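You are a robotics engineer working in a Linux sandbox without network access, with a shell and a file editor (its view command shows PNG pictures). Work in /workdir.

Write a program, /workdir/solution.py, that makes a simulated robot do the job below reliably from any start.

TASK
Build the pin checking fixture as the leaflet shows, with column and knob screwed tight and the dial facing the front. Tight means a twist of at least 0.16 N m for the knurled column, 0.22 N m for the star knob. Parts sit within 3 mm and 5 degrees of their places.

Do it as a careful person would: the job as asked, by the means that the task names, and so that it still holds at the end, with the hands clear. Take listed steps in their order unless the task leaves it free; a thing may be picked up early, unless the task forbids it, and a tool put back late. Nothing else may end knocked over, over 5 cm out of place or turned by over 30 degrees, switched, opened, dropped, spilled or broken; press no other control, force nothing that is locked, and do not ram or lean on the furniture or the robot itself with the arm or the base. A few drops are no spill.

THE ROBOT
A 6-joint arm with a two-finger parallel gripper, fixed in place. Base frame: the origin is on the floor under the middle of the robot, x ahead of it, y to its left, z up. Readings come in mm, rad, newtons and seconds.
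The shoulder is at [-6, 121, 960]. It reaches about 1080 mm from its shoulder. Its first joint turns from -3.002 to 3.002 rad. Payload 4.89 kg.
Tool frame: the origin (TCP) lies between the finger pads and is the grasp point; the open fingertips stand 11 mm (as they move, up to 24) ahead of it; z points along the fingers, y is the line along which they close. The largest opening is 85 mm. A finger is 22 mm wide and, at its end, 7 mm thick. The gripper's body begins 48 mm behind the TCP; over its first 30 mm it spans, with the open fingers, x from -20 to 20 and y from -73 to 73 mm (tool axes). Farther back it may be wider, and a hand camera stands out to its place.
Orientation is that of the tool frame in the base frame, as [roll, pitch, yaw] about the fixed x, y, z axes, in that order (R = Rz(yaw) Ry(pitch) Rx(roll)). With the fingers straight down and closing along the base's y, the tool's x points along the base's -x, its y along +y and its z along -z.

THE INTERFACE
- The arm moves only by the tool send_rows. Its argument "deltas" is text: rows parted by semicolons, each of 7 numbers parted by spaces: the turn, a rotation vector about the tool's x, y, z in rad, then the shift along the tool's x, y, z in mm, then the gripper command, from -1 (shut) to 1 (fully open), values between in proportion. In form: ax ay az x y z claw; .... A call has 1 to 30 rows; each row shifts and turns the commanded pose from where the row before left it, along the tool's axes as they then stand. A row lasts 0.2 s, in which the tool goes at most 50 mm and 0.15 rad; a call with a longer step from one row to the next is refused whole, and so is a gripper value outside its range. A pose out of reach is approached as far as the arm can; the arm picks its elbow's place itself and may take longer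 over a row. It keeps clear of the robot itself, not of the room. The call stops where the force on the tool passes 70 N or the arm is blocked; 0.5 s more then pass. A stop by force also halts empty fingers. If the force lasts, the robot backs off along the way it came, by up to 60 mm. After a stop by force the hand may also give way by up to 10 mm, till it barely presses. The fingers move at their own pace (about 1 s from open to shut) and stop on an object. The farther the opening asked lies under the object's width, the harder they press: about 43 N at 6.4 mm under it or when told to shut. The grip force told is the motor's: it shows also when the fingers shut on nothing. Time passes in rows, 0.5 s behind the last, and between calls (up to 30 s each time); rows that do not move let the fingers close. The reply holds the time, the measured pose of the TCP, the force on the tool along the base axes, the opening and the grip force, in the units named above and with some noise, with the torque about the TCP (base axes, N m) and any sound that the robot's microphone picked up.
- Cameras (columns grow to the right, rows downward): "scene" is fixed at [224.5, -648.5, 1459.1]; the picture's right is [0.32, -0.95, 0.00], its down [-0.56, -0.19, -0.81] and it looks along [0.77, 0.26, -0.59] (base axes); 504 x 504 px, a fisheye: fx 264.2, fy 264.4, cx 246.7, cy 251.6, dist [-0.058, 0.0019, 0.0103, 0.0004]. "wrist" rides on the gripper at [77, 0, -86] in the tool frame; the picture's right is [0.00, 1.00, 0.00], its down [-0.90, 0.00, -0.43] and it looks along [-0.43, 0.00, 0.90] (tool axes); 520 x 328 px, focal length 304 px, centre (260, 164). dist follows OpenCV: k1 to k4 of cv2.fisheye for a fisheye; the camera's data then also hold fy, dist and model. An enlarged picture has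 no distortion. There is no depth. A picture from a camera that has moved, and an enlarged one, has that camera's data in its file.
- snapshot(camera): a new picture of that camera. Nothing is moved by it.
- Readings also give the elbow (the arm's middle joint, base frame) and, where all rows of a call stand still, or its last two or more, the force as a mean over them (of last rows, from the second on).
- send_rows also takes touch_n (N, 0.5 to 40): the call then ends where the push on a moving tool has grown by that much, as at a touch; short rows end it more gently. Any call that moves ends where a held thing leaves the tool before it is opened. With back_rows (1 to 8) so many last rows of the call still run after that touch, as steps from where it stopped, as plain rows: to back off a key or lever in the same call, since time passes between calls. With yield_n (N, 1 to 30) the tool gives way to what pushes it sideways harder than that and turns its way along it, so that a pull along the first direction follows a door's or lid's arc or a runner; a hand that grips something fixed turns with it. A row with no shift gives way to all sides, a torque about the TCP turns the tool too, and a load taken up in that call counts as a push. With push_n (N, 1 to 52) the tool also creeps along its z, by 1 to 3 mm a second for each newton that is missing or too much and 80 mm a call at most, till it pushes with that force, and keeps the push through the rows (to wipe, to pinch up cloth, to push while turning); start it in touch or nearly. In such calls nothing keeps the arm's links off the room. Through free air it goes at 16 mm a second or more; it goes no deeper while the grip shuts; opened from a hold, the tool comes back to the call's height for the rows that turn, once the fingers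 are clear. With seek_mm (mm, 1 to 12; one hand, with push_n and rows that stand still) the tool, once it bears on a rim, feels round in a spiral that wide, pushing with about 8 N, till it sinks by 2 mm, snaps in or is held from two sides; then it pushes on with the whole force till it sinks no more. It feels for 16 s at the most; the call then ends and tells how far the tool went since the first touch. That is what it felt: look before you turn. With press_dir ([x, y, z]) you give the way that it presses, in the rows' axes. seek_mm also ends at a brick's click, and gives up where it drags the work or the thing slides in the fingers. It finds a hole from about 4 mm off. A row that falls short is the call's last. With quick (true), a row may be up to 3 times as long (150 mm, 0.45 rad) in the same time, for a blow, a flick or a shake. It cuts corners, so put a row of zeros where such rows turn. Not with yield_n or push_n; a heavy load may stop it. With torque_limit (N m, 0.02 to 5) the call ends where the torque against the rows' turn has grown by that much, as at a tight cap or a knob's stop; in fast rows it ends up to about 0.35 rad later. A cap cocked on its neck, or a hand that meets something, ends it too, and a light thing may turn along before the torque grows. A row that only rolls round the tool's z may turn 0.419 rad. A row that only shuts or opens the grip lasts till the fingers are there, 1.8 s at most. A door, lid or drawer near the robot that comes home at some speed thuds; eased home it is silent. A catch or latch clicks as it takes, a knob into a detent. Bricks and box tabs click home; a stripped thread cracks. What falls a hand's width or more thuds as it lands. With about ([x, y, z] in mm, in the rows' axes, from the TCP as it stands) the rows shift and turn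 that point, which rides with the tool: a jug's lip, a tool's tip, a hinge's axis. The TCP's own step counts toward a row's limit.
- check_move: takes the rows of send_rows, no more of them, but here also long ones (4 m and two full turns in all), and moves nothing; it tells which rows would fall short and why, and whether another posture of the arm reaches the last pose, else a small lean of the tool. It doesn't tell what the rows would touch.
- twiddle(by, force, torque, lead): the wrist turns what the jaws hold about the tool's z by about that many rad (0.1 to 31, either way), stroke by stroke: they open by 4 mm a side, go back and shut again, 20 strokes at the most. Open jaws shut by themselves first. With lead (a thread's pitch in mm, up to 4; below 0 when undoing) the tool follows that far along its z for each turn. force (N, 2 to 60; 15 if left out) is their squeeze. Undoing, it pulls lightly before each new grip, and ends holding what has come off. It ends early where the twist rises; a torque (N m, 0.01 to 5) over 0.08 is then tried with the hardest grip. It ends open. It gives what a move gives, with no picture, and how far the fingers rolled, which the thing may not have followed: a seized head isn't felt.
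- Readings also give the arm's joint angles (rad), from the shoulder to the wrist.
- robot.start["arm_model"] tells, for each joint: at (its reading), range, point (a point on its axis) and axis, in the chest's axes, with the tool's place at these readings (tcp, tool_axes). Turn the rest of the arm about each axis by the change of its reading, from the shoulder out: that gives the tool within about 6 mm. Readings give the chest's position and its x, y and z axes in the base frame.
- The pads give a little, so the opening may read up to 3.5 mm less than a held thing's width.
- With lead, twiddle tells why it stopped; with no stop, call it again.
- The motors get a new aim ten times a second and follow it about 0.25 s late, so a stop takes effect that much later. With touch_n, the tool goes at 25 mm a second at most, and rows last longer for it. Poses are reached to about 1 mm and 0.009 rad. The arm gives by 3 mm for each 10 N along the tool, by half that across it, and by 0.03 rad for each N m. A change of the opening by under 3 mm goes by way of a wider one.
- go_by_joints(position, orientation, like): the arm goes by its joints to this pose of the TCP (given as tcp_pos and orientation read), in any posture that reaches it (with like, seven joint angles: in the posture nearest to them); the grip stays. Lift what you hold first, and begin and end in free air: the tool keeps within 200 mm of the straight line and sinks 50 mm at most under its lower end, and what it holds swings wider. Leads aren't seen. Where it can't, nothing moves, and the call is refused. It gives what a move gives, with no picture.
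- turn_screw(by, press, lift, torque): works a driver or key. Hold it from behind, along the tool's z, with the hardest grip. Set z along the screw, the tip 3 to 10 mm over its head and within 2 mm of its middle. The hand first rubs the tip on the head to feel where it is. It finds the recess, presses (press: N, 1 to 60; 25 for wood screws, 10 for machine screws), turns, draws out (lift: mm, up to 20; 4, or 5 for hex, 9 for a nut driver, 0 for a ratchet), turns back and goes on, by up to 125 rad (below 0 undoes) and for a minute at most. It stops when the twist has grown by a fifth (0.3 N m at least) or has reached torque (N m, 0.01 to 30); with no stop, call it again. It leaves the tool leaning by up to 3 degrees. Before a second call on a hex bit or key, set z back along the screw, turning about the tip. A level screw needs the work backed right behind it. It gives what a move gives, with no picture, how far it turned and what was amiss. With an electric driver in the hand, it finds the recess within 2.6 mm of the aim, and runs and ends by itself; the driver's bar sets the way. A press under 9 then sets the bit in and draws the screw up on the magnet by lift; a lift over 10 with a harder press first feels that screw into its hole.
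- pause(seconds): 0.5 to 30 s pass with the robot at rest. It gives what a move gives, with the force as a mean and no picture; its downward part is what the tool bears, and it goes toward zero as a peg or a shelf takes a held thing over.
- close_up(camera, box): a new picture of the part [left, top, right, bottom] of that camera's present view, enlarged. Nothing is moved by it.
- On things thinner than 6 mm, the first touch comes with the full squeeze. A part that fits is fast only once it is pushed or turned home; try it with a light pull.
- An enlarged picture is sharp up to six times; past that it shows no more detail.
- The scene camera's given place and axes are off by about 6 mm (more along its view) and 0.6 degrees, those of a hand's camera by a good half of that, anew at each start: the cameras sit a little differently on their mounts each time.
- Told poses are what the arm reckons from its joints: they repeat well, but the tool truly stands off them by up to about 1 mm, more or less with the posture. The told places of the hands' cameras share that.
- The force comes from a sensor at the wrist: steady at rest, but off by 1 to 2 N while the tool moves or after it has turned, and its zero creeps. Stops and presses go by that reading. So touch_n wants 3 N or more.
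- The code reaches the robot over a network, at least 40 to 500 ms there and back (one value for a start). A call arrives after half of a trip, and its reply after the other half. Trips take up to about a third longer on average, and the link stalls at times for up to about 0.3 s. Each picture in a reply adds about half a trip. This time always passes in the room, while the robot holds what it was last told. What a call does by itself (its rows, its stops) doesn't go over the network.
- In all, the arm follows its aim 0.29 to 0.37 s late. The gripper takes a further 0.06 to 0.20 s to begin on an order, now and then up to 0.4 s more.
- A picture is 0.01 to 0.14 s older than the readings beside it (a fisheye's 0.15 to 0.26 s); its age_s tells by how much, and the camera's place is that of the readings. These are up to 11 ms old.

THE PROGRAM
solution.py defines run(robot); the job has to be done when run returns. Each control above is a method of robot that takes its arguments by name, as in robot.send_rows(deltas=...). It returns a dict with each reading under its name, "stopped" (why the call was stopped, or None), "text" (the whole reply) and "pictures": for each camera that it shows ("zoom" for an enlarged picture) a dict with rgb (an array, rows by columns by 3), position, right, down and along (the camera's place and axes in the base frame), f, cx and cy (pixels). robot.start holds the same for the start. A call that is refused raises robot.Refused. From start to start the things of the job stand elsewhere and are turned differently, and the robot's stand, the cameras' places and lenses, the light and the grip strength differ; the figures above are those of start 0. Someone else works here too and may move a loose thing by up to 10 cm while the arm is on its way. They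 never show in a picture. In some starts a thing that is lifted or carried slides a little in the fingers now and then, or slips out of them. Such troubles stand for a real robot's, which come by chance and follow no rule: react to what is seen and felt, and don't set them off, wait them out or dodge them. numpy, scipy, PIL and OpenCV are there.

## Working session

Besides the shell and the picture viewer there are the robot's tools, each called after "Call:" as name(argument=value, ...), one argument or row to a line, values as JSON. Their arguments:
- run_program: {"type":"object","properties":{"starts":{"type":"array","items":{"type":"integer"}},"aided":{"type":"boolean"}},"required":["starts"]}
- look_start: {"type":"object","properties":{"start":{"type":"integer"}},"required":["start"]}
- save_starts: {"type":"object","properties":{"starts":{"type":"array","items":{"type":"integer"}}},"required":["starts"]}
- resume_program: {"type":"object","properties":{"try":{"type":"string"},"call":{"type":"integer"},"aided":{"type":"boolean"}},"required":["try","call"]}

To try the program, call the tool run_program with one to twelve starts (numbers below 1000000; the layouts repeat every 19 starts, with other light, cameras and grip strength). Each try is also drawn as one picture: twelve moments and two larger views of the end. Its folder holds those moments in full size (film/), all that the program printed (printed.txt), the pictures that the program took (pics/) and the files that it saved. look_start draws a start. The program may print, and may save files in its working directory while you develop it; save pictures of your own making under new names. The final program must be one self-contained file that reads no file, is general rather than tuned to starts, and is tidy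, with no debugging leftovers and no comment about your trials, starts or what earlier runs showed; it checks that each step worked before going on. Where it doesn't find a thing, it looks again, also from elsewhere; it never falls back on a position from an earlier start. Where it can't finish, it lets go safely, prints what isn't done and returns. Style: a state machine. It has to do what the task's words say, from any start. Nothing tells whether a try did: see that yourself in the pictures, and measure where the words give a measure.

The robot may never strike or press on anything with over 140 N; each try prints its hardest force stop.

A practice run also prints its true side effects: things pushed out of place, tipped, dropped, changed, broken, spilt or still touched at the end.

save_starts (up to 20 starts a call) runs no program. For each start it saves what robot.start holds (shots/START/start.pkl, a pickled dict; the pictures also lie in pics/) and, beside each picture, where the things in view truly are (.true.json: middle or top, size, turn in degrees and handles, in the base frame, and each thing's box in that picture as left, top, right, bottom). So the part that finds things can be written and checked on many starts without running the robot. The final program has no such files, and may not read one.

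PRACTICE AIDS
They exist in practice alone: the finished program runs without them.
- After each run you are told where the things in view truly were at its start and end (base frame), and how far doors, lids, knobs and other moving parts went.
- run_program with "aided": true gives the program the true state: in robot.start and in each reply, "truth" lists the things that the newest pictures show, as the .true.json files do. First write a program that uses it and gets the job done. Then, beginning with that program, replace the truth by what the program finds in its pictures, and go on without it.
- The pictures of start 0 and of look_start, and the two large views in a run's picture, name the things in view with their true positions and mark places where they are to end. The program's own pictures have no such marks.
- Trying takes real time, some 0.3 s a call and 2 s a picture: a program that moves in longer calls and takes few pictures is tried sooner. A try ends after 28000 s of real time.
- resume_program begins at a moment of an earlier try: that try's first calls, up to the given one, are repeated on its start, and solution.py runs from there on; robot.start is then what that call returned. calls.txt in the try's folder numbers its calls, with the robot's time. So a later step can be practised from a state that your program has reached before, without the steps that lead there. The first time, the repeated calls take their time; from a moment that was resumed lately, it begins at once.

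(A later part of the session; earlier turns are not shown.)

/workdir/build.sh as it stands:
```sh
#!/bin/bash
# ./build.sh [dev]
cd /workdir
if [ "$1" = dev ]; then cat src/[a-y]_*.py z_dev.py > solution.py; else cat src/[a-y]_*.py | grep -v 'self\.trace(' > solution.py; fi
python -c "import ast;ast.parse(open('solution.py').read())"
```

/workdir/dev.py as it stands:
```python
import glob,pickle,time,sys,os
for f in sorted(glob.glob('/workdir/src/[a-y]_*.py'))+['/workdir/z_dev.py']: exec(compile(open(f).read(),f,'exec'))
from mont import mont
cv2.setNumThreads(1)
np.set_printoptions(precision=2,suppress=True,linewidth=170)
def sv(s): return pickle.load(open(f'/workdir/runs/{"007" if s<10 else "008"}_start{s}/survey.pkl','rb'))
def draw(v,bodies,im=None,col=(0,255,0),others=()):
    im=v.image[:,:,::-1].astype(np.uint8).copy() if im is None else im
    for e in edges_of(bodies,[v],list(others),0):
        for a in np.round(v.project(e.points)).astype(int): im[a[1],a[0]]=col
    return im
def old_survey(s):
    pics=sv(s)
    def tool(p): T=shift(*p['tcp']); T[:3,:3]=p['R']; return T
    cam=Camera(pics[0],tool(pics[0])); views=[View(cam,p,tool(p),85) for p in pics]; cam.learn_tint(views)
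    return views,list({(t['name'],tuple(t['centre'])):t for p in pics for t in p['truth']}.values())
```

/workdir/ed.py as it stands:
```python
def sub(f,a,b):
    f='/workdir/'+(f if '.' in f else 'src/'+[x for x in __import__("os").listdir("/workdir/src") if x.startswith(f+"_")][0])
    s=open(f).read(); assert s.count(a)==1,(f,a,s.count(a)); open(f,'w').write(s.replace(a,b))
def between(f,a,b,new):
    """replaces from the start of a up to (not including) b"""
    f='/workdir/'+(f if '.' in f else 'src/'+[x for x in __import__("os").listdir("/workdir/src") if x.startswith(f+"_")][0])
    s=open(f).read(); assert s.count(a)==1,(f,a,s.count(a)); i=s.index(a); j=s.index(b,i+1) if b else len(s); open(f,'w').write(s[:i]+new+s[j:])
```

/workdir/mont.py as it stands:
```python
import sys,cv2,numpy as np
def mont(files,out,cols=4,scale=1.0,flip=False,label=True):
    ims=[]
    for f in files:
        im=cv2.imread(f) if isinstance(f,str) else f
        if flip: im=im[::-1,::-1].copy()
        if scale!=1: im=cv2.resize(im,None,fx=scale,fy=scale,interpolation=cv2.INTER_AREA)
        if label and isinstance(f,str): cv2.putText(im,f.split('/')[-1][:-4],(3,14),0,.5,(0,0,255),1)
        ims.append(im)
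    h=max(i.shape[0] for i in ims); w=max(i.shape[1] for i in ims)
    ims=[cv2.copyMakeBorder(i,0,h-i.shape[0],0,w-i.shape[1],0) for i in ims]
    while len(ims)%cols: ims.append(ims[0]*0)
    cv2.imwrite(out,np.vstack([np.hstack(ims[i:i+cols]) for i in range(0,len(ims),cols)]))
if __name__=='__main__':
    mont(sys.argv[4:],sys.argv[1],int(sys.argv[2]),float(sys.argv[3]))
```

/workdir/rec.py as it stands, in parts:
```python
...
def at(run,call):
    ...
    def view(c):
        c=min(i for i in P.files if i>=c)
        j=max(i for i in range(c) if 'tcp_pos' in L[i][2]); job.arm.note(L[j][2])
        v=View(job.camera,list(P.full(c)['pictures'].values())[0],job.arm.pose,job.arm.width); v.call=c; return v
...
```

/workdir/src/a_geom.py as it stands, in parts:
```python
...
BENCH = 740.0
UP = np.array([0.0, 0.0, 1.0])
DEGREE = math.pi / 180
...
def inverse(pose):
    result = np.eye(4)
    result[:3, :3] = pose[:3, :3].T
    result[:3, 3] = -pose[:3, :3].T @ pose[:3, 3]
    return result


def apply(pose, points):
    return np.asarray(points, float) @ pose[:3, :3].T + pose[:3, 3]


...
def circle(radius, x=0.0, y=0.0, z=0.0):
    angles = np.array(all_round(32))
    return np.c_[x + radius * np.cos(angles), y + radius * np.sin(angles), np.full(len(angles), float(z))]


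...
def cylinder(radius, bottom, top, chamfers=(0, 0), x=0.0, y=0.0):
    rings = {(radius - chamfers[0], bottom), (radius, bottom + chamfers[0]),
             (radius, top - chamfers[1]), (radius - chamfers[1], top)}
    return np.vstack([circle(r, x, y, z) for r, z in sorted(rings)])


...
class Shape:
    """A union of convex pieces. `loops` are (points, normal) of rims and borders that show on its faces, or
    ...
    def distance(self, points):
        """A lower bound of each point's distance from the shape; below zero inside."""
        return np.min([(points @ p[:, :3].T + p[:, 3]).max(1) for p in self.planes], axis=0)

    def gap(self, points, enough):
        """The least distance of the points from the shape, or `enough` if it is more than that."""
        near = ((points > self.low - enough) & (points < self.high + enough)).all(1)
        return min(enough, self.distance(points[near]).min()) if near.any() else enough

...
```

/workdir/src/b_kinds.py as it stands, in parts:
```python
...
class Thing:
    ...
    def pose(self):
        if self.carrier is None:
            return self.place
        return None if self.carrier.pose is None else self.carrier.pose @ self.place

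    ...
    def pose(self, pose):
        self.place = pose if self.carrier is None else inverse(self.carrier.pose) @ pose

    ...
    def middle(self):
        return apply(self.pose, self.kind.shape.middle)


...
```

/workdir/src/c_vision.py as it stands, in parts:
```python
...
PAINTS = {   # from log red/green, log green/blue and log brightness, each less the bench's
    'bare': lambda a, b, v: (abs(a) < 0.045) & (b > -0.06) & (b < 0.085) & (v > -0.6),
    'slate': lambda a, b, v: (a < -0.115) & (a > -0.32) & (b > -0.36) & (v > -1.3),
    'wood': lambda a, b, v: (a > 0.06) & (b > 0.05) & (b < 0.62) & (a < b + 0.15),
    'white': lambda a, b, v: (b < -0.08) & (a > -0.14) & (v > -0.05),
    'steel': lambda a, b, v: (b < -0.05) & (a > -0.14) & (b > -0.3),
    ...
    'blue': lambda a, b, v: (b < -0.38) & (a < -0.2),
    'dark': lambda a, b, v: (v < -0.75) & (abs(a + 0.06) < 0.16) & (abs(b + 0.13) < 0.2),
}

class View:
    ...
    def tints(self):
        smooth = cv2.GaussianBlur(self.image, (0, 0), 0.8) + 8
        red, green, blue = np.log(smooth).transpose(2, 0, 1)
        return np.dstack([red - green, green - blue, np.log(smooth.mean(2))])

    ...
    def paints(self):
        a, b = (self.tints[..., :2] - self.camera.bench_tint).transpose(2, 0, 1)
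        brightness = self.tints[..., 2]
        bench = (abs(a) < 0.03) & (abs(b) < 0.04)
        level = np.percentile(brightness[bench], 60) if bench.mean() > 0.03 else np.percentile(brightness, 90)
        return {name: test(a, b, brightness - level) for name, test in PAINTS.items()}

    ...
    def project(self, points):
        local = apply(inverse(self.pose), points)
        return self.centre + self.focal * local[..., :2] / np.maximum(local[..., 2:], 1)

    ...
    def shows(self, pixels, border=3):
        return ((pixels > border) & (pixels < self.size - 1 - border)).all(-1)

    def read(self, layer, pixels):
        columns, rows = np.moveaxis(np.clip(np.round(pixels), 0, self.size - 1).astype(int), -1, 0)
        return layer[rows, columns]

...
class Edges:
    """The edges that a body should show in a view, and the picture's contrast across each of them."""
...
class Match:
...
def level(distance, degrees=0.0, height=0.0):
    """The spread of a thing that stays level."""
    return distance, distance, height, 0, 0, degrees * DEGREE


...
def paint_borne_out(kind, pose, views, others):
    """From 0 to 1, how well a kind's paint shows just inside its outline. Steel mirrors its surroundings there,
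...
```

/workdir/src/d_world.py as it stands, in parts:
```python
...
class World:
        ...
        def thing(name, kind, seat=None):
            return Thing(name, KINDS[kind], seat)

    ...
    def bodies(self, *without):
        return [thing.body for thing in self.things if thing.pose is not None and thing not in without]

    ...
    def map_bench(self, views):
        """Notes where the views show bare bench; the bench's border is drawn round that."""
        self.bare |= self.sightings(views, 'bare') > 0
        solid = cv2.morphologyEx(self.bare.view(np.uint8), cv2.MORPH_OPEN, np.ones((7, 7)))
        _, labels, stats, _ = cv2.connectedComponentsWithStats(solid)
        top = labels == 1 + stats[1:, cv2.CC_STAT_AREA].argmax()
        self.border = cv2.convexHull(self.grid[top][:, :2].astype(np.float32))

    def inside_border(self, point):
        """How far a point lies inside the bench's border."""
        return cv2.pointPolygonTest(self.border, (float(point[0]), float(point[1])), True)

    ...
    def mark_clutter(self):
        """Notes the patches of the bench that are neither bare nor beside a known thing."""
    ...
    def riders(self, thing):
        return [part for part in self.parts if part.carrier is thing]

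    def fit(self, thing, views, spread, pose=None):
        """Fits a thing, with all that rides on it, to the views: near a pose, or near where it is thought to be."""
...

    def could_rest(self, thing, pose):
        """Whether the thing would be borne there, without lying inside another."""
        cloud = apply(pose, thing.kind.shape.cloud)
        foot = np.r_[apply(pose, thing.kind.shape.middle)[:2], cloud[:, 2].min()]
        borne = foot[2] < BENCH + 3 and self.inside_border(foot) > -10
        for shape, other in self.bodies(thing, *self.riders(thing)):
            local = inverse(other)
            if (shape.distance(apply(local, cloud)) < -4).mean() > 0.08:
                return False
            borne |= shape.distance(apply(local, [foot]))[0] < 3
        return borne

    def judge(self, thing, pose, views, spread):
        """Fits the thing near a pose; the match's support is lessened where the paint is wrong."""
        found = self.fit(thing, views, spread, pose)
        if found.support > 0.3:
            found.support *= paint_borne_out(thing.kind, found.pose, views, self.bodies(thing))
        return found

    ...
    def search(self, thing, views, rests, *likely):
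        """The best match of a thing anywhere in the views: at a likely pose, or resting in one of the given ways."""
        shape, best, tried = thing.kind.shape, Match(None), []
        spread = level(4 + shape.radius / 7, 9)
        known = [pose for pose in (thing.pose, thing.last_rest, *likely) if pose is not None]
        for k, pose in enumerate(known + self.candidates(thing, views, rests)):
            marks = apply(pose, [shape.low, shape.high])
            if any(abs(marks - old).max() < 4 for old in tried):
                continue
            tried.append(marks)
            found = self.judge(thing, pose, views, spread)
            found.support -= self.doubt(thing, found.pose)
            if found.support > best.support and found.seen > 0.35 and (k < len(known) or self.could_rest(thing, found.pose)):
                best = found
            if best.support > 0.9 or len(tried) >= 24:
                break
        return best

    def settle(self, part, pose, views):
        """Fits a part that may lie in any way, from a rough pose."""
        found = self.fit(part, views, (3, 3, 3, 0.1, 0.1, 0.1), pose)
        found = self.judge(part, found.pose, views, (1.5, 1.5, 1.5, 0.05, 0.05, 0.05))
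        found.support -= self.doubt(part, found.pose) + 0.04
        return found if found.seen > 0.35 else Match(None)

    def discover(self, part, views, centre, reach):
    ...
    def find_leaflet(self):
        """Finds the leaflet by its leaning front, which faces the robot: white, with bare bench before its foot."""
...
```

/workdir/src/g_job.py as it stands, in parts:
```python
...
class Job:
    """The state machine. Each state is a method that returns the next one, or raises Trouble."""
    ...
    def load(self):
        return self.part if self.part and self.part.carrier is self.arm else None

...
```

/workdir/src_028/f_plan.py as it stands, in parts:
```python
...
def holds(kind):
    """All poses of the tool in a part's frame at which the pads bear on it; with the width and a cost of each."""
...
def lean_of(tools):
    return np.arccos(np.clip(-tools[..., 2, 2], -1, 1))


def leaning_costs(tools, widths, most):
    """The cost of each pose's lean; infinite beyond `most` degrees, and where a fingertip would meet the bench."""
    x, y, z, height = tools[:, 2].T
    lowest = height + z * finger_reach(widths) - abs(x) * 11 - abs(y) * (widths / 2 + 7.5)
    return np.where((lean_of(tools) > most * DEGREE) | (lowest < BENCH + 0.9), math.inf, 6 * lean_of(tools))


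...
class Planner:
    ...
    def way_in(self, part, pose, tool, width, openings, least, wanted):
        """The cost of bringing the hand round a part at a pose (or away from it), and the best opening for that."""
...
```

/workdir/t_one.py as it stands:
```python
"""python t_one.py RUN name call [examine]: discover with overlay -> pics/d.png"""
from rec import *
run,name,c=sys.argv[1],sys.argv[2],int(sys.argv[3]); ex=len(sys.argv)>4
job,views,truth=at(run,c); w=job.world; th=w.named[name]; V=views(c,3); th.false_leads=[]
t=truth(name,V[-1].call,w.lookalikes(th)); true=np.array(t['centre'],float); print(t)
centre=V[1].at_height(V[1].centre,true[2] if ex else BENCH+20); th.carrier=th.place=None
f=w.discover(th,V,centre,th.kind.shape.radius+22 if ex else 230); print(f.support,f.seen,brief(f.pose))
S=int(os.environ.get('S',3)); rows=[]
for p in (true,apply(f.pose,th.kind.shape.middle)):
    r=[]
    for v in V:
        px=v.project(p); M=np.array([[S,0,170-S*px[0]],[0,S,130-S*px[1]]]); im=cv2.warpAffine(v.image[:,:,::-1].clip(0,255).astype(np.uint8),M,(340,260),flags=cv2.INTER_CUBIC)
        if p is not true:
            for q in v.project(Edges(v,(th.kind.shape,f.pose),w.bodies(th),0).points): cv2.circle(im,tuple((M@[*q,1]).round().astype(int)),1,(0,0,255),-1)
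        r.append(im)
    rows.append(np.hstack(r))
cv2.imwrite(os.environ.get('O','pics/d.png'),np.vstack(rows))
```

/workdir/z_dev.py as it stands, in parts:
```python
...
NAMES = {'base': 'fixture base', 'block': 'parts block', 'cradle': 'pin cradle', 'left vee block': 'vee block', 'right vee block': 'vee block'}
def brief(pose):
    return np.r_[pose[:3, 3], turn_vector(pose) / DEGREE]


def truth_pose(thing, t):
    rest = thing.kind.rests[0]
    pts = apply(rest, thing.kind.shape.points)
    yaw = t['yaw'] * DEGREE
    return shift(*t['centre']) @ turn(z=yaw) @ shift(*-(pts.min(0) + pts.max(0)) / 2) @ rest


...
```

View /workdir/pics/d.png

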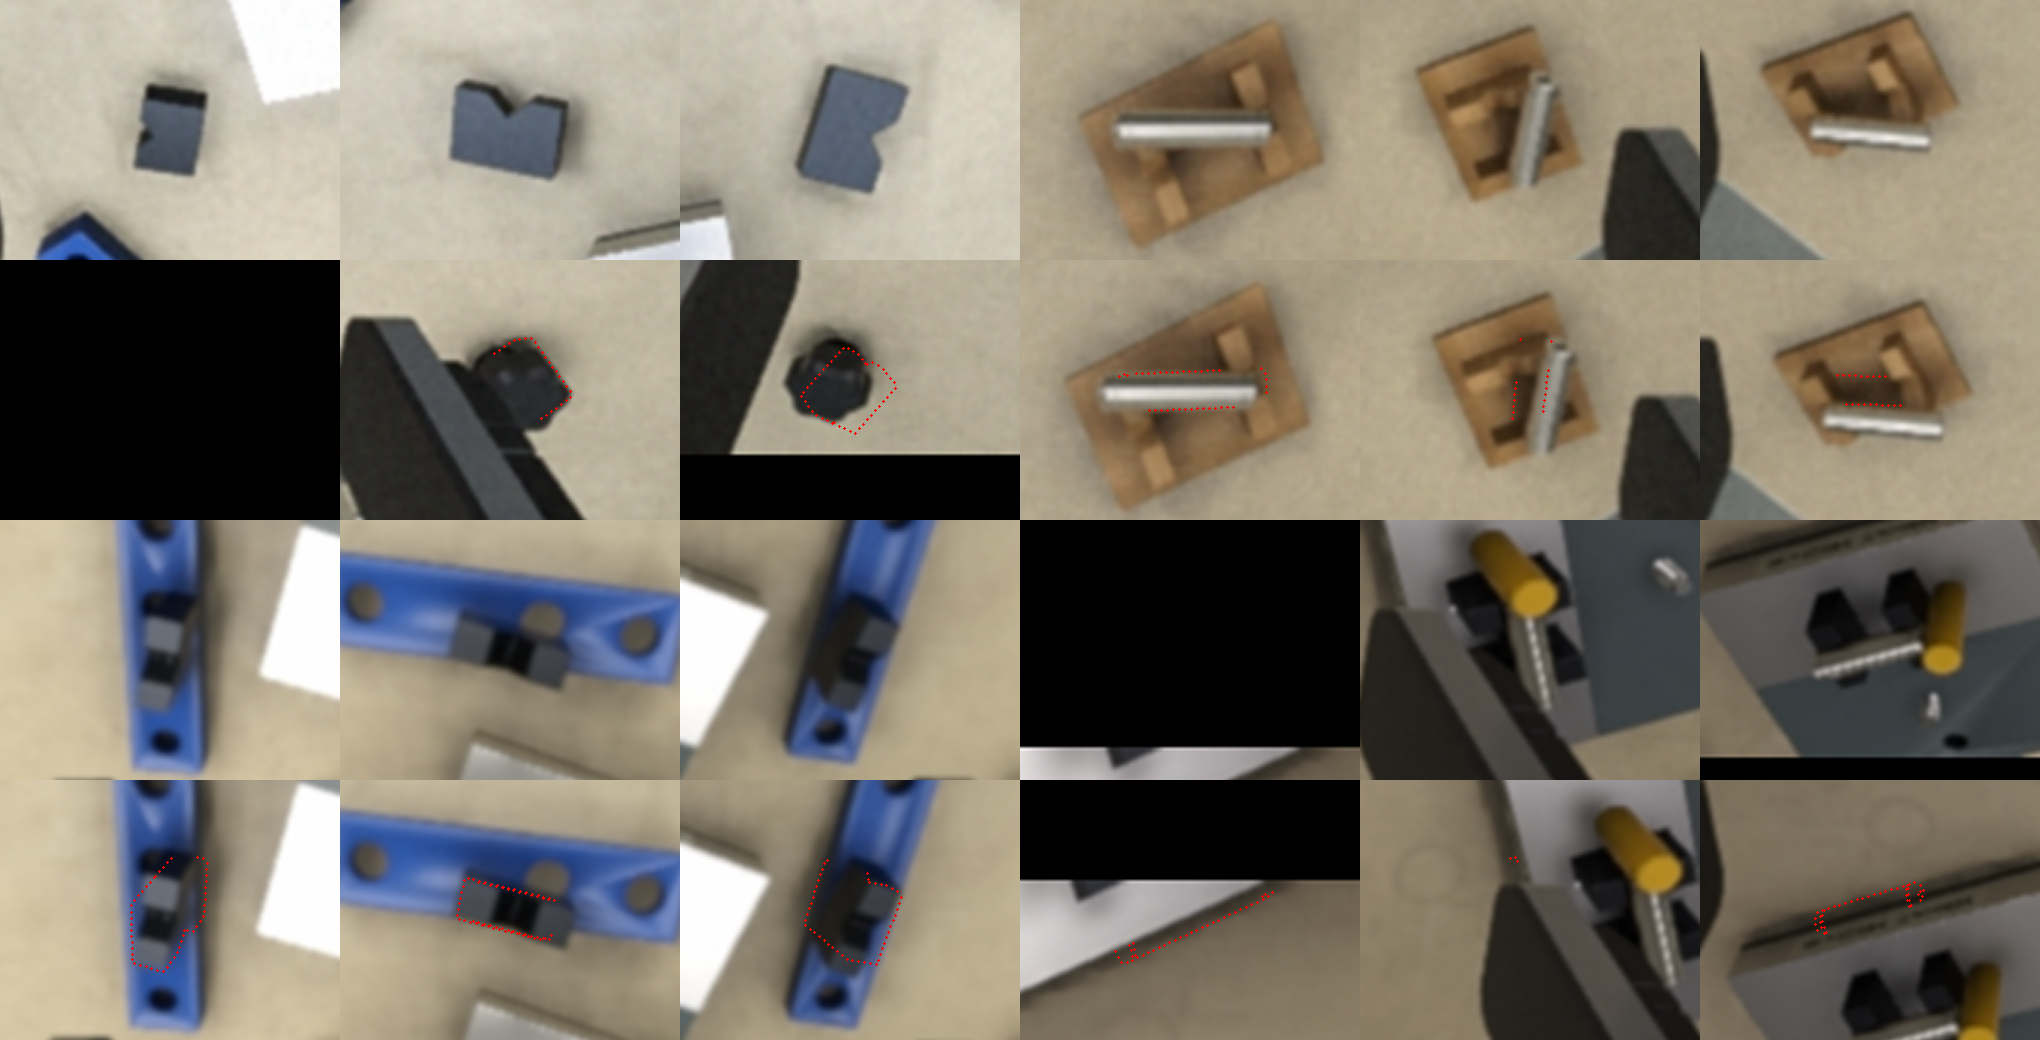

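```bash
cd /workdir && export OMP_NUM_THREADS=1 && python - <<'E'
from rec import *
job,views,truth=at('028_start44',150); V=views(150,3)
for v in V:
    p=v.project(np.array([476,19,752.]))
    a,b=(v.tints[...,:2]-v.camera.bench_tint).transpose(2,0,1); br=v.tints[...,2]; bench=(abs(a)<.03)&(abs(b)<.04); lv=np.percentile(br[bench],60)
    print(v.read(a,p),v.read(b,p),v.read(br,p)-lv,[n for n in PAINTS if v.read(v.paints[n],p)])
E
```

```text
-0.121593475 -0.2639361 -0.7639828 ['slate', 'steel', 'dark']
-0.14414692 -0.2760964 -0.6070957 ['slate']
-0.14927292 -0.26014668 -0.5459528 ['slate']
```

```bash
cd /workdir && export OMP_NUM_THREADS=1 && python - <<'E'
from ed import sub, between
sub('c','''    'dark': lambda a, b, v: (v < -0.75) & (abs(a + 0.06) < 0.16) & (abs(b + 0.13) < 0.2),
''','''    'dark': lambda a, b, v: ((v < -0.75) | (v < -0.3) & (b < -0.21) & (a > b + 0.08))
                            & (abs(a + 0.06) < 0.16) & (abs(b + 0.13) < 0.2),
''')
between('d','    def could_rest(self','    def judge(self','''    def has_room(self, thing, pose):
        """Whether the thing would lie inside no other at a pose."""
        cloud = apply(pose, thing.kind.shape.cloud)
        return all((shape.distance(apply(inverse(other), cloud)) < -4).mean() < 0.08
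                   for shape, other in self.bodies(thing, *self.riders(thing)))

    def is_borne(self, thing, pose):
        """Whether the bench or another thing is right under the thing at a pose."""
        shape = thing.kind.shape
        foot = np.r_[apply(pose, shape.middle)[:2], apply(pose, shape.points)[:, 2].min()]
        return foot[2] < BENCH + 3 and self.inside_border(foot) > -10 or self.gap(foot[None], 3, [thing]) < 3

''')
sub('d','''            if found.support > best.support and found.seen > 0.35 and (k < len(known) or self.could_rest(thing, found.pose)):
                best = found
''','''            if found.support > best.support and found.seen > 0.35 and (
                    k < len(known) or self.is_borne(thing, found.pose) and self.has_room(thing, found.pose)):
                best = found
''')
sub('d','''        return found if found.seen > 0.35 else Match(None)
''','''        if found.support > 0.4 and not self.has_room(part, found.pose):
            found.support -= 0.12
        return found if found.seen > 0.35 else Match(None)
''')
E
./build.sh dev && time python t_hunt.py
```

```text
027_start11 hunt reference pin 439 11s s=0.74 d=6.9 tilt 16/90
027_start12 hunt brass bush 432 2s s=0.58 d=1.0 tilt 90/90
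027_start13 hunt reference pin 159 18s s=0.71 d=3.4 tilt 90/90
027_start13 hunt reference pin 214 9s s=0.77 d=53.4 tilt 90/90 BAD
028_start38 hunt reference pin 153 17s s=0.67 d=4.9 tilt 90/90
028_start38 examine reference pin 159 15s s=0.75 d=0.4 tilt 90/90
028_start38 hunt guide rod 261 5s s=0.73 d=0.8 tilt 0/0
028_start40 hunt brass bush 510 6s s=0.72 d=0.3 tilt 0/0
028_start40 examine brass bush 516 3s s=0.77 d=1.1 tilt 7/0 BAD
028_start41 hunt brass bush 542 5s s=0.70 d=0.8 tilt 0/0
028_start42 hunt reference pin 204 13s s=0.85 d=18.5 tilt 90/87 BAD
98 cases
real	3m42.240s
user	7m17.863s
sys	0m2.251s
```

```bash
cd /workdir && export OMP_NUM_THREADS=1 && ls runs | grep -E '^02[78]' | tr '\n' ' '; time python t_find.py $(ls runs | grep -E '^028')
```

```text
027_start10 027_start11 027_start12 027_start13 027_start14 027_start15 027_start16 027_start17 027_start18 027_start26 027_start8 027_start9 028_start38 028_start39 028_start40 028_start41 028_start42 028_start43 028_start44 028_start45 028_start49 028_start50 028_start51 028_start52 028_start38 29s cal 0.97 [-1.01  1.04 -8.55  0.12  0.02  0.05] reference pin d=1 s=0.50
028_start39 40s cal 0.98 [ 2.21 -0.24  3.95 -0.31 -0.02 -0.06] end stop d=2 s=0.65 | reference pin d=1 s=0.65 | height sleeve d=2 s=0.69
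028_start40 29s cal 0.98 [ 0.52  2.84 -3.75  0.04  0.07  0.04] 
028_start41 21s cal 0.97 [-2.36  4.54  3.02 -0.33  0.09  0.1 ] brass bush:none
028_start42 34s cal 0.98 [-1.72  4.51 -6.56 -0.13 -0.14 -0.  ] base d=1 s=0.69 | guide rod d=1 s=0.57 | gauge arm d=0 s=0.70 | brass bush d=2 s=0.67
028_start43 13s cal 0.99 [ 2.25 -1.21  4.13  0.18 -0.21 -0.16] 
028_start44 34s cal 0.99 [-1.02 -4.47 -0.29 -0.1  -0.37 -0.15] leaflet d=5 s=0.65 | star knob d=1 s=0.70
028_start45 15s cal 0.97 [ 2.92  1.58  3.31  0.1   0.03 -0.07] brass bush:none
028_start49 26s cal 0.97 [-0.19  0.04 -0.37 -0.32 -0.04  0.03] 
028_start50 24s cal 0.97 [ 1.01 -1.61 -5.51 -0.17 -0.03 -0.03] 
028_start51 16s cal 0.97 [ 3.03  0.68  1.97  0.22 -0.11 -0.12] 
028_start52 26s cal 0.98 [-1.3   2.92 -0.78  0.02  0.06  0.06] base d=0 s=0.57 | right vee block d=3 s=0.68 | knurled column d=2 s=0.65
real	2m39.061s
user	5m2.263s
sys	0m2.170s
```

```bash
cd /workdir && export OMP_NUM_THREADS=1 && cat > dbg15.py <<'E'
from rec import *
rows=[]
for run in ('028_start41','028_start45'):
    c=min(pickle.load(open('runs/'+run+'/states.pkl','rb')))
    job,views,truth=at(run,c); w=job.world; th=w.named['brass bush']; t=truth('brass bush',c); true=np.array(t['centre'],float); print(t, th.pose)
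    pose=truth_pose(th,t); f=w.fit(th,w.overview,level(4,5),pose); print(f.support,f.seen,paint_borne_out(th.kind,f.pose,w.overview,w.bodies(th)))
    f2=w.search(th,w.overview,th.kind.rests[:1]); print(f2.support, f2.pose is not None and f2.pose[:3,3])
    r=[]
    for v in w.overview:
        px=v.project(true)
        if not v.shows(px): continue
        S=4; M=np.array([[S,0,130-S*px[0]],[0,S,130-S*px[1]]]); im=cv2.warpAffine(v.image[:,:,::-1].clip(0,255).astype(np.uint8),M,(260,260),flags=cv2.INTER_CUBIC)
        m=cv2.warpAffine(v.paints['yellow'].view(np.uint8),M,(260,260),flags=cv2.INTER_NEAREST); cv2.drawContours(im,cv2.findContours(m,1,1)[0],-1,(255,0,0),1)
        for q in v.project(Edges(v,(th.kind.shape,f.pose),w.bodies(th),0).points): cv2.circle(im,tuple((M@[*q,1]).round().astype(int)),1,(0,0,255),-1)
        r.append(im)
    r=(r+[r[0]*0]*6)[:6]; rows.append(np.hstack(r))
cv2.imwrite('pics/d.png',np.vstack(rows))
E
python dbg15.py
```

```text
{'name': 'brass bush', 'centre': [449.0, 157.0, 751.0], 'size': [20.0, 20.0, 22.0], 'yaw': 152.0, 'tilt': 0, 'foot_top_z': [740.0, 762.0]} None
0.7011494040489197 1.0 1.0
0.4617660714541109 [450.01 161.53 740.  ]
{'name': 'brass bush', 'centre': [597.0, 41.0, 751.0], 'size': [20.0, 20.0, 22.0], 'yaw': 165.0, 'tilt': 0, 'foot_top_z': [740.0, 762.0]} None
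0.9358974099159241 1.0 0.0
0.2526015341281891 [564.51  39.53 740.  ]
```

View /workdir/pics/d.png

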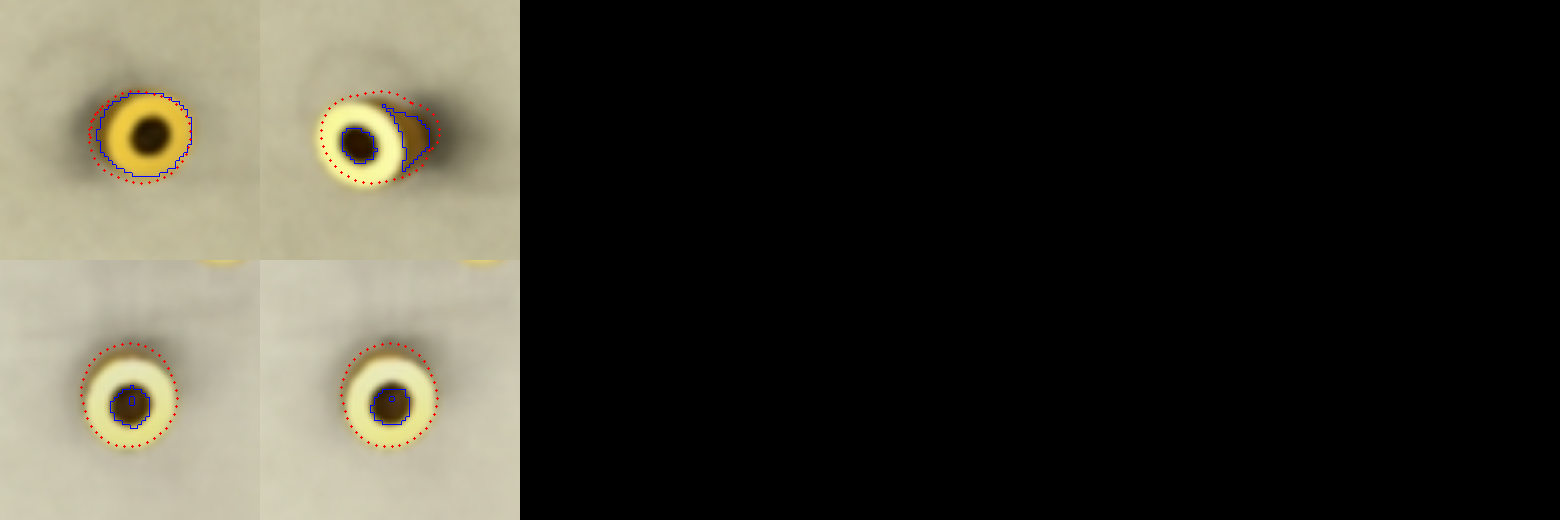

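```bash
cd /workdir && export OMP_NUM_THREADS=1 && python - <<'E'
from rec import *
for run in ('028_start41','028_start45'):
    c=min(pickle.load(open('runs/'+run+'/states.pkl','rb')))
    job,views,truth=at(run,c); w=job.world; t=truth('brass bush',c); true=np.array(t['centre'],float)
    for v in w.overview:
        if not v.shows(v.project(true)): continue
        P=v.project(circle(7,*true[:2],762)[::4])
        a,b=(v.tints[...,:2]-v.camera.bench_tint).transpose(2,0,1); br=v.tints[...,2]; bench=(abs(a)<.03)&(abs(b)<.04); lv=np.percentile(br[bench],60)
        print(v.read(a,P),v.read(b,P),v.read(br,P)-lv)
    # how much else would pass
    print([int(((b>.09)&(a<.02)&(br-np.percentile(br[(abs(a)<.03)&(abs(b)<.04)],60)>0.0)).sum()) for v in w.overview for a,b in [(v.tints[...,:2]-v.camera.bench_tint).transpose(2,0,1)] for br in [v.tints[...,2]]])
E
```

```text
[0.13 0.13 0.13 0.14 0.12 0.12 0.12 0.13] [0.84 0.81 0.81 0.83 0.81 0.81 0.82 0.83] [-0.09 -0.13 -0.12 -0.07 -0.05 -0.04 -0.04 -0.06]
[ 0.   -0.03  0.01  0.02 -0.01 -0.03 -0.03  0.01] [0.29 0.17 0.21 0.21 0.17 0.22 0.24 0.31] [-0.02  0.26  0.13  0.05  0.12  0.24  0.21 -0.08]
[0, 0, 292, 0, 2, 0, 3, 0, 0, 3, 0, 0]
[ 0.   -0.01 -0.01 -0.02 -0.02 -0.03 -0.    0.  ] [0.31 0.31 0.22 0.16 0.09 0.12 0.21 0.26] [ 0.    0.01  0.03  0.04  0.08  0.07 -0.01 -0.  ]
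[-0.   -0.   -0.01 -0.02 -0.02 -0.03 -0.   -0.01] [0.33 0.31 0.21 0.15 0.09 0.12 0.21 0.27] [0.06 0.07 0.08 0.11 0.14 0.13 0.04 0.06]
[0, 0, 0, 0, 0, 0, 0, 0, 0, 3, 148, 219]
```

```bash
cd /workdir && export OMP_NUM_THREADS=1 && python - <<'E'
from ed import sub, between
sub('c','''    'yellow': lambda a, b, v: b > 0.42 + np.maximum(a - 0.15, 0),
''','''    'yellow': lambda a, b, v: (b > 0.42 + np.maximum(a - 0.15, 0)) | (b > 0.11 + 4 * np.maximum(a, 0)) & (v > -0.15),
''')
sub('b','''    bush = Shape([cylinder(6, 0, 12, (0.8, 0)), cylinder(10, 12, 22, (0.5, 0.5))])
''','''    bush = Shape([cylinder(6, 0, 12, (0.8, 0)), cylinder(10, 12, 22, (0.5, 0.5))],
                 [(circle(4.4, z=22), UP), (circle(4.2), -UP)])
''')
E
./build.sh dev; python dbg15.py; python t_hunt.py bush; python t_hunt.py stop;  python t_find.py 028_start41 028_start45 028_start42 027_start14 028_start39 028_start38
```

```text
{'name': 'brass bush', 'centre': [449.0, 157.0, 751.0], 'size': [20.0, 20.0, 22.0], 'yaw': 152.0, 'tilt': 0, 'foot_top_z': [740.0, 762.0]} None
0.6752136945724487 1.0 1.0
0.7310924530029297 [450.56 156.16 740.  ]
{'name': 'brass bush', 'centre': [597.0, 41.0, 751.0], 'size': [20.0, 20.0, 22.0], 'yaw': 165.0, 'tilt': 0, 'foot_top_z': [740.0, 762.0]} None
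0.9272727370262146 1.0 1.0
0.9363636374473572 [596.96  39.93 740.  ]
027_start12 hunt brass bush 432 3s s=0.58 d=1.0 tilt 90/90
028_start40 examine brass bush 516 5s s=0.69 d=0.4 tilt 0/0
028_start41 hunt brass bush 542 6s s=0.70 d=0.8 tilt 0/0
028_start41 examine brass bush 548 4s s=0.72 d=0.4 tilt 2/0
10 cases

5 cases
028_start41 21s cal 0.97 [-2.36  4.54  3.02 -0.33  0.09  0.1 ] 
028_start45 21s cal 0.97 [ 2.92  1.58  3.31  0.1   0.03 -0.07] 
028_start42 38s cal 0.98 [-1.72  4.51 -6.56 -0.13 -0.14 -0.  ] base d=1 s=0.69 | guide rod d=1 s=0.57 | gauge arm d=0 s=0.70 | brass bush d=2 s=0.65
027_start14 17s cal 0.96 [ 1.38 -3.12  0.53 -0.28 -0.08 -0.03] 
028_start39 37s cal 0.98 [ 2.21 -0.24  3.95 -0.31 -0.02 -0.06] end stop d=1 s=0.65 | reference pin d=1 s=0.65 | height sleeve d=2 s=0.69
028_start38 34s cal 0.97 [-1.01  1.04 -8.55  0.12  0.02  0.05] reference pin d=1 s=0.50
```

View /workdir/pics/d.png

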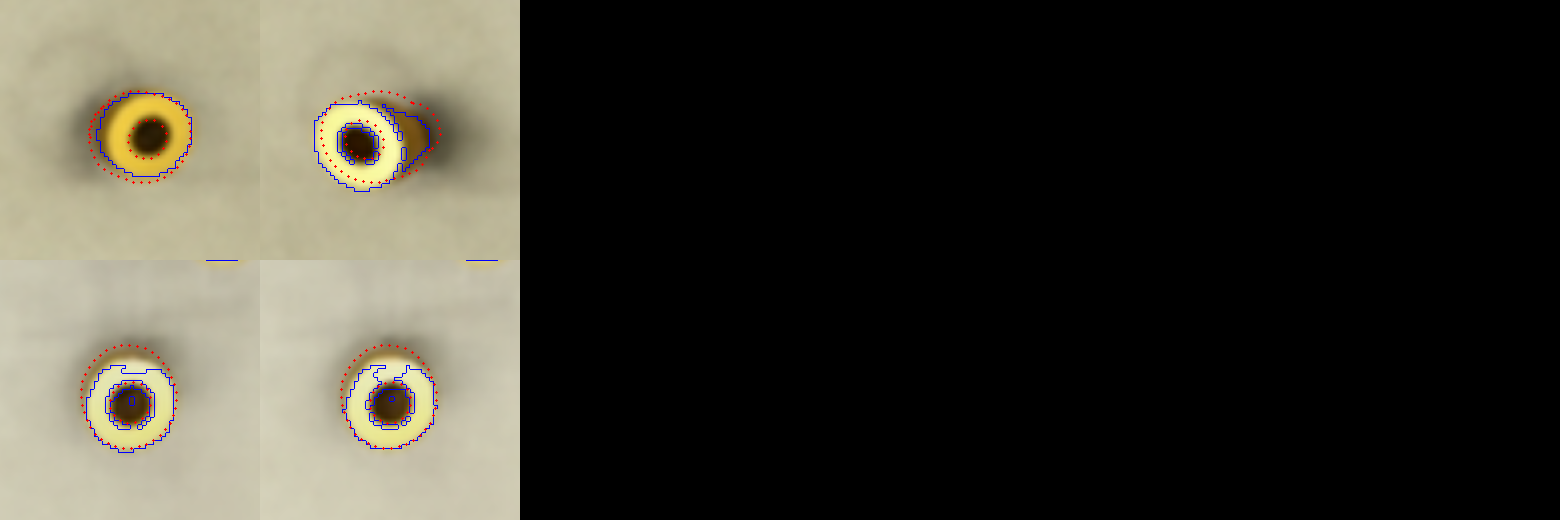

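```bash
cd /workdir && export OMP_NUM_THREADS=1 && S=1 O=pics/d1.png python t_one.py 028_start41 'brass bush' 548 e & cd /workdir; S=1 O=pics/d2.png OMP_NUM_THREADS=1 python t_one.py 028_start40 'brass bush' 516 e; wait; python -c "
import cv2,numpy as np
I=[cv2.imread(f'pics/d{k}.png')[260:] for k in (1,2)]
cv2.imwrite('pics/d.png',cv2.resize(np.vstack(I),None,fx=1.5,fy=1.5))"
```

```text
{'name': 'brass bush', 'centre': [449.0, 157.0, 751.0], 'size': [20.0, 20.0, 22.0], 'yaw': 160.0, 'tilt': 0, 'foot_top_z': [740.0, 762.0]}
0.7161060190200805 1.0 [ 449.25  156.68  740.02   -1.52   -1.88 -174.21]
{'name': 'brass bush', 'centre': [721.0, 60.0, 751.0], 'size': [20.0, 20.0, 22.0], 'yaw': 22.0, 'tilt': 0, 'foot_top_z': [740.0, 762.0]}
0.6854369044303894 1.0 [720.62  59.82 740.    -0.     0.    -0.13]
```

View /workdir/pics/d.png

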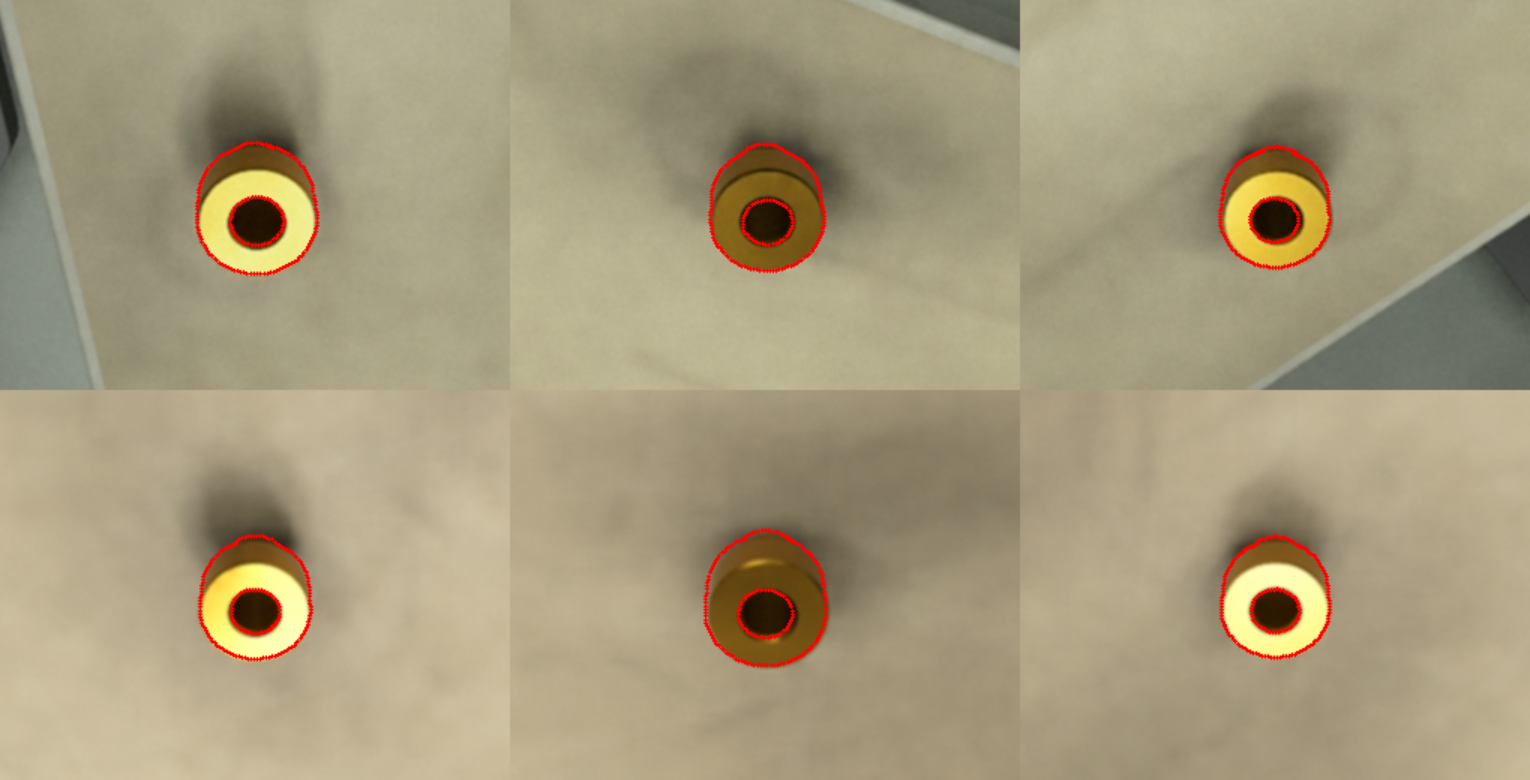

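```bash
cd /workdir && export OMP_NUM_THREADS=1 && python - <<'E'
from ed import sub, between
sub('b','[(circle(4.4, z=22), UP), (circle(4.2), -UP)]','[(circle(4.65, z=22), UP), (circle(4.3), -UP)]')
sub('g','if found.support < 0.64:',"if found.support < (0.64 if part.kind.paint == 'steel' else 0.56):")
E
./build.sh dev; python t_hunt.py bush; time python t_plan.py; time python t_rest.py 0 3 5 7 10 14
```

```text
027_start12 hunt brass bush 432 3s s=0.60 d=1.0 tilt 91/90
028_start40 examine brass bush 516 6s s=0.74 d=0.5 tilt 0/0
028_start41 hunt brass bush 542 7s s=0.70 d=0.8 tilt 0/0
10 cases
0 gauge:L60 yaw0 
1 gauge:L60 yaw0 
2 washer:MOVE L30  gauge:L60 yaw-0 
3 washer:MOVE L30  gauge:L60 yaw0 
4 block:d4  gauge:L60 yaw-0 
5 left vee block:NONE stop:d8 3s gauge:L60 yaw-0 
6 gauge:L45 yaw0 
7 block:L15  gauge:MOVE L15 5s
8 gauge:L45 yaw-0 
9 gauge:L60 yaw0 
10 block:MOVE L30  gauge:L45 yaw0 
11 gauge:MOVE 
12 gauge:L45 yaw0 
13 gauge:L45 yaw-0 
14 gauge:L45 yaw-0 
15 bush:d8  gauge:MOVE 
16 washer:MOVE L30  knob:MOVE L15  gauge:L45 yaw-0 
17 gauge:L60 yaw-0 
18 gauge:MOVE 
0 block1:m45/45>F0/0(1s) block2:m45/45>F0/0(0s) block3:m45/45>m60/30>F0/0(0s) stop1:m30/60>F0/0(1s) stop2:m30/60>m60/30>F0/0(1s) pin0:F0/0(0s) pin1:m45/45>F0/0(0s) column1:m30/60>F0/0(1s) column2:m48/30>F0/0(0s) rod0:F0/0(0s) rod1:m15/75>F0/0(0s) sleeve1:m60/30>F0/0(1s) arm1:m0/45>F0/0(1s) arm2:m0/45>F0/0(0s) washer1:m30/60>F0/0(1s) knob1:m52/45>F0/0(1s) knob2:m45/45>m52/45>F0/0(1s) knob3:F50/0(0s) bush1:m45/45>F0/0(1s) bush2:m30/60>m45/45>F0/0(1s) bush3:F55/15(1s) gauge1:F45/47(1s) gauge2:m47/45>F60/33(1s)
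3 block1:m45/45>F0/0(1s) block2:m60/30>F0/0(0s) block3:m60/30>m60/30>F0/0(0s) stop1:m60/30>F0/0(0s) stop2:m30/60>m60/30>F0/0(0s) pin0:F0/0(0s) pin1:m45/45>F0/0(0s) column1:m60/30>F0/0(1s) column2:m48/30>F0/0(0s) rod0:F0/0(0s) rod1:m15/75>F0/0(0s) sleeve1:m45/45>F0/0(1s) arm1:m0/45>F0/0(1s) arm2:m0/45>F0/0(0s) washer1:m30/60>F0/0(1s) knob1:m52/45>F0/0(1s) knob2:m45/45>m52/45>F0/0(1s) knob3:F50/0(0s) bush1:m45/45>F0/0(1s) bush2:m30/61>m45/45>F0/0(1s) bush3:F55/15(0s) gauge1:F60/30(0s) gauge2:m47/45>F45/47(1s)
5 block1:m60/30>F0/0(0s) block2:m45/45>F0/0(0s) block3:m30/60>m60/30>F0/0(0s) stop1:m30/60>F0/0(0s) stop2:m60/30>m60/30>F0/0(1s) pin0:F0/0(0s) pin1:m45/45>F0/0(1s) column1:m60/30>F0/0(0s) column2:m48/30>F0/0(0s) rod0:F0/0(0s) rod1:m15/75>F0/0(0s) sleeve1:m45/45>F0/0(0s) arm1:m0/45>F0/0(0s) arm2:m0/45>F0/0(0s) washer1:m30/60>F0/0(0s) knob1:m52/45>F0/0(0s) knob2:m45/45>m52/45>F0/0(0s) knob3:F50/0(0s) bush1:m45/45>F0/0(1s) bush2:m30/60>m60/30>F0/0(1s) bush3:F56/15(0s) gauge1:F45/45(1s) gauge2:m47/45>F45/47(1s)
7 block1:m45/45>F0/0(0s) block2:m60/30>F0/0(0s) block3:m60/30>m60/30>F0/0(0s) stop1:m30/60>F0/0(0s) stop2:m45/45>m45/45>F0/0(1s) pin0:F0/0(0s) pin1:m45/45>F0/0(1s) column1:m60/30>F0/0(0s) column2:m48/30>F0/0(0s) rod0:F0/0(0s) rod1:m15/75>F0/0(0s) sleeve1:m45/45>F0/0(0s) arm1:m0/45>F0/0(0s) arm2:m0/45>F0/0(0s) washer1:m30/60>F0/0(0s) knob1:m52/45>F0/0(0s) knob2:m60/30>m52/45>F0/0(0s) knob3:F50/0(0s) bush1:m45/45>F0/0(1s) bush2:m30/60>m60/30>F0/0(1s) bush3:m40/30>F0/0(1s) gauge1:F45/45(0s) gauge2:m47/45>F60/33(2s)
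10 block1:m45/45>F0/0(0s) block2:m30/60>F0/0(0s) block3:m45/45>m60/30>F0/0(0s) stop1:m0/0>m60/30>F0/0(0s) stop2:m30/60>m60/30>F0/0(0s) pin0:F0/0(0s) pin1:m45/45>F0/0(1s) column1:m60/30>F0/0(0s) column2:m48/30>F0/0(0s) rod0:F0/0(0s) rod1:m60/30>F0/0(0s) sleeve1:m45/45>F0/0(0s) arm1:m0/45>F0/0(0s) arm2:m0/45>F0/0(0s) washer1:m30/60>F0/0(0s) knob1:m52/45>F0/0(0s) knob2:m45/45>m52/45>F0/0(0s) knob3:F50/0(0s) bush1:m45/45>F0/0(1s) bush2:m30/60>m45/45>F0/0(1s) bush3:m40/30>F0/0(1s) gauge1:F60/33(0s) gauge2:m47/45>F45/47(0s)
14 block1:m45/45>F0/0(0s) block2:m60/30>F0/0(0s) block3:m60/30>m60/30>F0/0(0s) stop1:m60/30>F0/0(0s) stop2:m30/60>m30/60>F0/0(0s) pin0:F0/0(0s) pin1:m45/45>F0/0(1s) column1:m45/45>F0/0(0s) column2:m48/30>F0/0(0s) rod0:F0/0(0s) rod1:m15/75>F0/0(0s) sleeve1:m45/45>F0/0(0s) arm1:m0/45>F0/0(0s) arm2:m0/45>F0/0(0s) washer1:m30/60>F0/0(0s) knob1:m52/45>F0/0(0s) knob2:m45/45>m52/45>F0/0(1s) knob3:F50/0(0s) bush1:m60/30>F0/0(1s) bush2:m30/60>m45/45>F0/0(1s) bush3:F55/15(1s) gauge1:F60/30(0s) gauge2:m47/45>F60/33(1s)
real	0m58.718s
user	1m50.543s
sys	0m0.773s

real	0m39.340s
user	1m12.341s
sys	0m0.716s
```

```bash
cd /workdir && grep -E 'plan|^[a-z]' runs/028_start43/trace.txt | head -20; python - <<'E'
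from dev import *
pics=sv(5)
truth=list({(t['name'],tuple(t['centre'])):t for p in pics for t in p['truth']}.values())
for t in truth: print(t['name'],t['centre'],t['yaw'])
E
```

```text
   plan left vee block FIT w 12 open 28 lean pick 15 tips [ 0.  -1.4 11.2] goal [ -17.  -38.   18.   -0.   -0. -180.]
left vee block, carry: dropped
   plan left vee block FIT w 12 open 28 lean pick 15 tips [ 0.  -1.4 11.2] goal [ -17.  -38.   18.   -0.   -0. -180.]
   plan right vee block FIT w 12 open 28 lean pick 0 tips [ 0.  0. 11.] goal [ 17. -38.  18.   0.   0.   0.]
right vee block, carry: dropped
   plan right vee block MOVE w 36 open 52 lean pick 60 tips [-4.7  0.  10.6] goal [ 655. -280.  740.   -0.   -0. -135.]
   plan right vee block FIT w 12 open 28 lean pick 0 tips [ 0.  0. 11.] goal [ 17. -38.  18.   0.   0.   0.]
   plan end stop FIT w 15 open 23 lean pick 0 tips [-6.9 -4.  35. ] goal [-32. -38.  12.  -0.  -0.  90.]
   plan reference pin FIT w 12 open 28 lean pick 0 tips [5. 0. 0.] goal [   0.  -38.   51. -127.   -0.  127.]
reference pin, carry: dropped
reference pin, examine: it is not where it was seen
reference pin, examine: it is not where it was seen
reference pin, examine: it is not where it was seen
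reference pin, examine: it is not where it was seen
reference pin, examine: it is not where it was seen
reference pin, examine: it is not where it was seen
reference pin, examine: it is not where it was seen
reference pin, examine: it is not where it was seen
reference pin, examine: it is not where it was seen
reference pin, examine: it is not where it was seen
fixture base [751.0, 122.0, 759.0] -105.0
vee block [953.0, 310.0, 753.0] 139.0
vee block [577.0, 343.0, 753.0] -173.0
reference pin [596.0, 453.0, 763.0] 1.0
guide rod [777.0, -94.0, 788.0] -88.0
height sleeve [600.0, 239.0, 750.0] -168.0
gauge arm [573.0, -180.0, 747.0] 157.0
thick washer [624.0, 22.0, 744.0] 139.0
dial gauge [528.0, -37.0, 750.0] -136.0
knurled column [679.0, 356.0, 783.0] 111.0
star knob [715.0, 424.0, 752.0] -165.0
pin cradle [596.0, 453.0, 750.0] -89.0
end stop [775.0, -312.0, 764.0] 164.0
brass bush [843.0, -145.0, 751.0] 167.0
parts block [780.0, -174.0, 767.0] -88.0
```

```bash
cd /workdir && export OMP_NUM_THREADS=1 && cat > dbg16.py <<'E'
from dev import *
s=5
pics=sv(s); st=pickle.load(open(f'shots/{s}/start.pkl','rb'))
class R: start=st
job=Job(R); w=job.world
truth=list({(t['name'],tuple(t['centre'])):t for p in pics for t in p['truth']}.values())
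for th in w.things:
    c=[t for t in truth if t['name']==NAMES.get(th.name,th.name)]
    if c and not th.carrier: th.pose=truth_pose(th,c[0]); truth.remove(c[0])
views,_=old_survey(s); w.map_bench(views); w.overview=views; w.find_leaflet(); w.mark_clutter()
print(brief(w.leaflet.pose))
from rec import at
j2,views2,truth2=at('028_start43',min(pickle.load(open('runs/028_start43/states.pkl','rb'))))
print(brief(j2.world.leaflet.pose), [brief(p.pose) for p in j2.world.parts[:2]])
for J in (job,j2):
    w=J.world; p=max(w.parts[:2],key=lambda p:p.middle[0]); print('gap to leaflet',w.gap(apply(p.pose,p.kind.shape.cloud),200,[p]))
    tools,widths,costs=holds(p.kind); pri=costs+leaning_costs(p.pose@tools,widths,62); ok=[]
    for k in np.nonzero(np.isfinite(pri))[0]:
        c=J.planner.way_in(p,p.pose,p.pose@tools[k],widths[k],[widths[k]+16,widths[k]+8],0.5,5)
        if c[0]<math.inf: ok.append((round(c[0]+pri[k],1),round(lean_of(p.pose@tools[k])/DEGREE),widths[k]))
    print(len(ok),sorted(ok)[:10])
E
python dbg16.py
```

```text
[1010.77   87.42  740.      0.      0.    -94.43]
[1003.51    9.38  740.     -0.     -0.    -94.54] [array([952.41, 308.81, 740.  ,  -0.  ,   0.  , 138.32]), array([ 577.16,  342.23,  740.  ,    0.  ,   -0.  , -172.21])]
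gap to leaflet -8.835513957710376
0 []
gap to leaflet 66.47281372810016
219 [(np.float64(1.6), 15, np.int64(12)), (np.float64(1.6), 15, np.int64(12)), (np.float64(2.1), 15, np.int64(12)), (np.float64(2.1), 15, np.int64(12)), (np.float64(2.6), 15, np.int64(12)), (np.float64(2.6), 15, np.int64(12)), (np.float64(2.8), 15, np.int64(12)), (np.float64(2.8), 15, np.int64(12)), (np.float64(2.9), 15, np.int64(12)), (np.float64(2.9), 15, np.int64(12))]
```

```bash
cd /workdir && ./build.sh dev && echo "DROPS = ['reference pin','guide rod','knurled column','gauge arm','dial gauge']" >> solution.py
```

```text
(no output)
```

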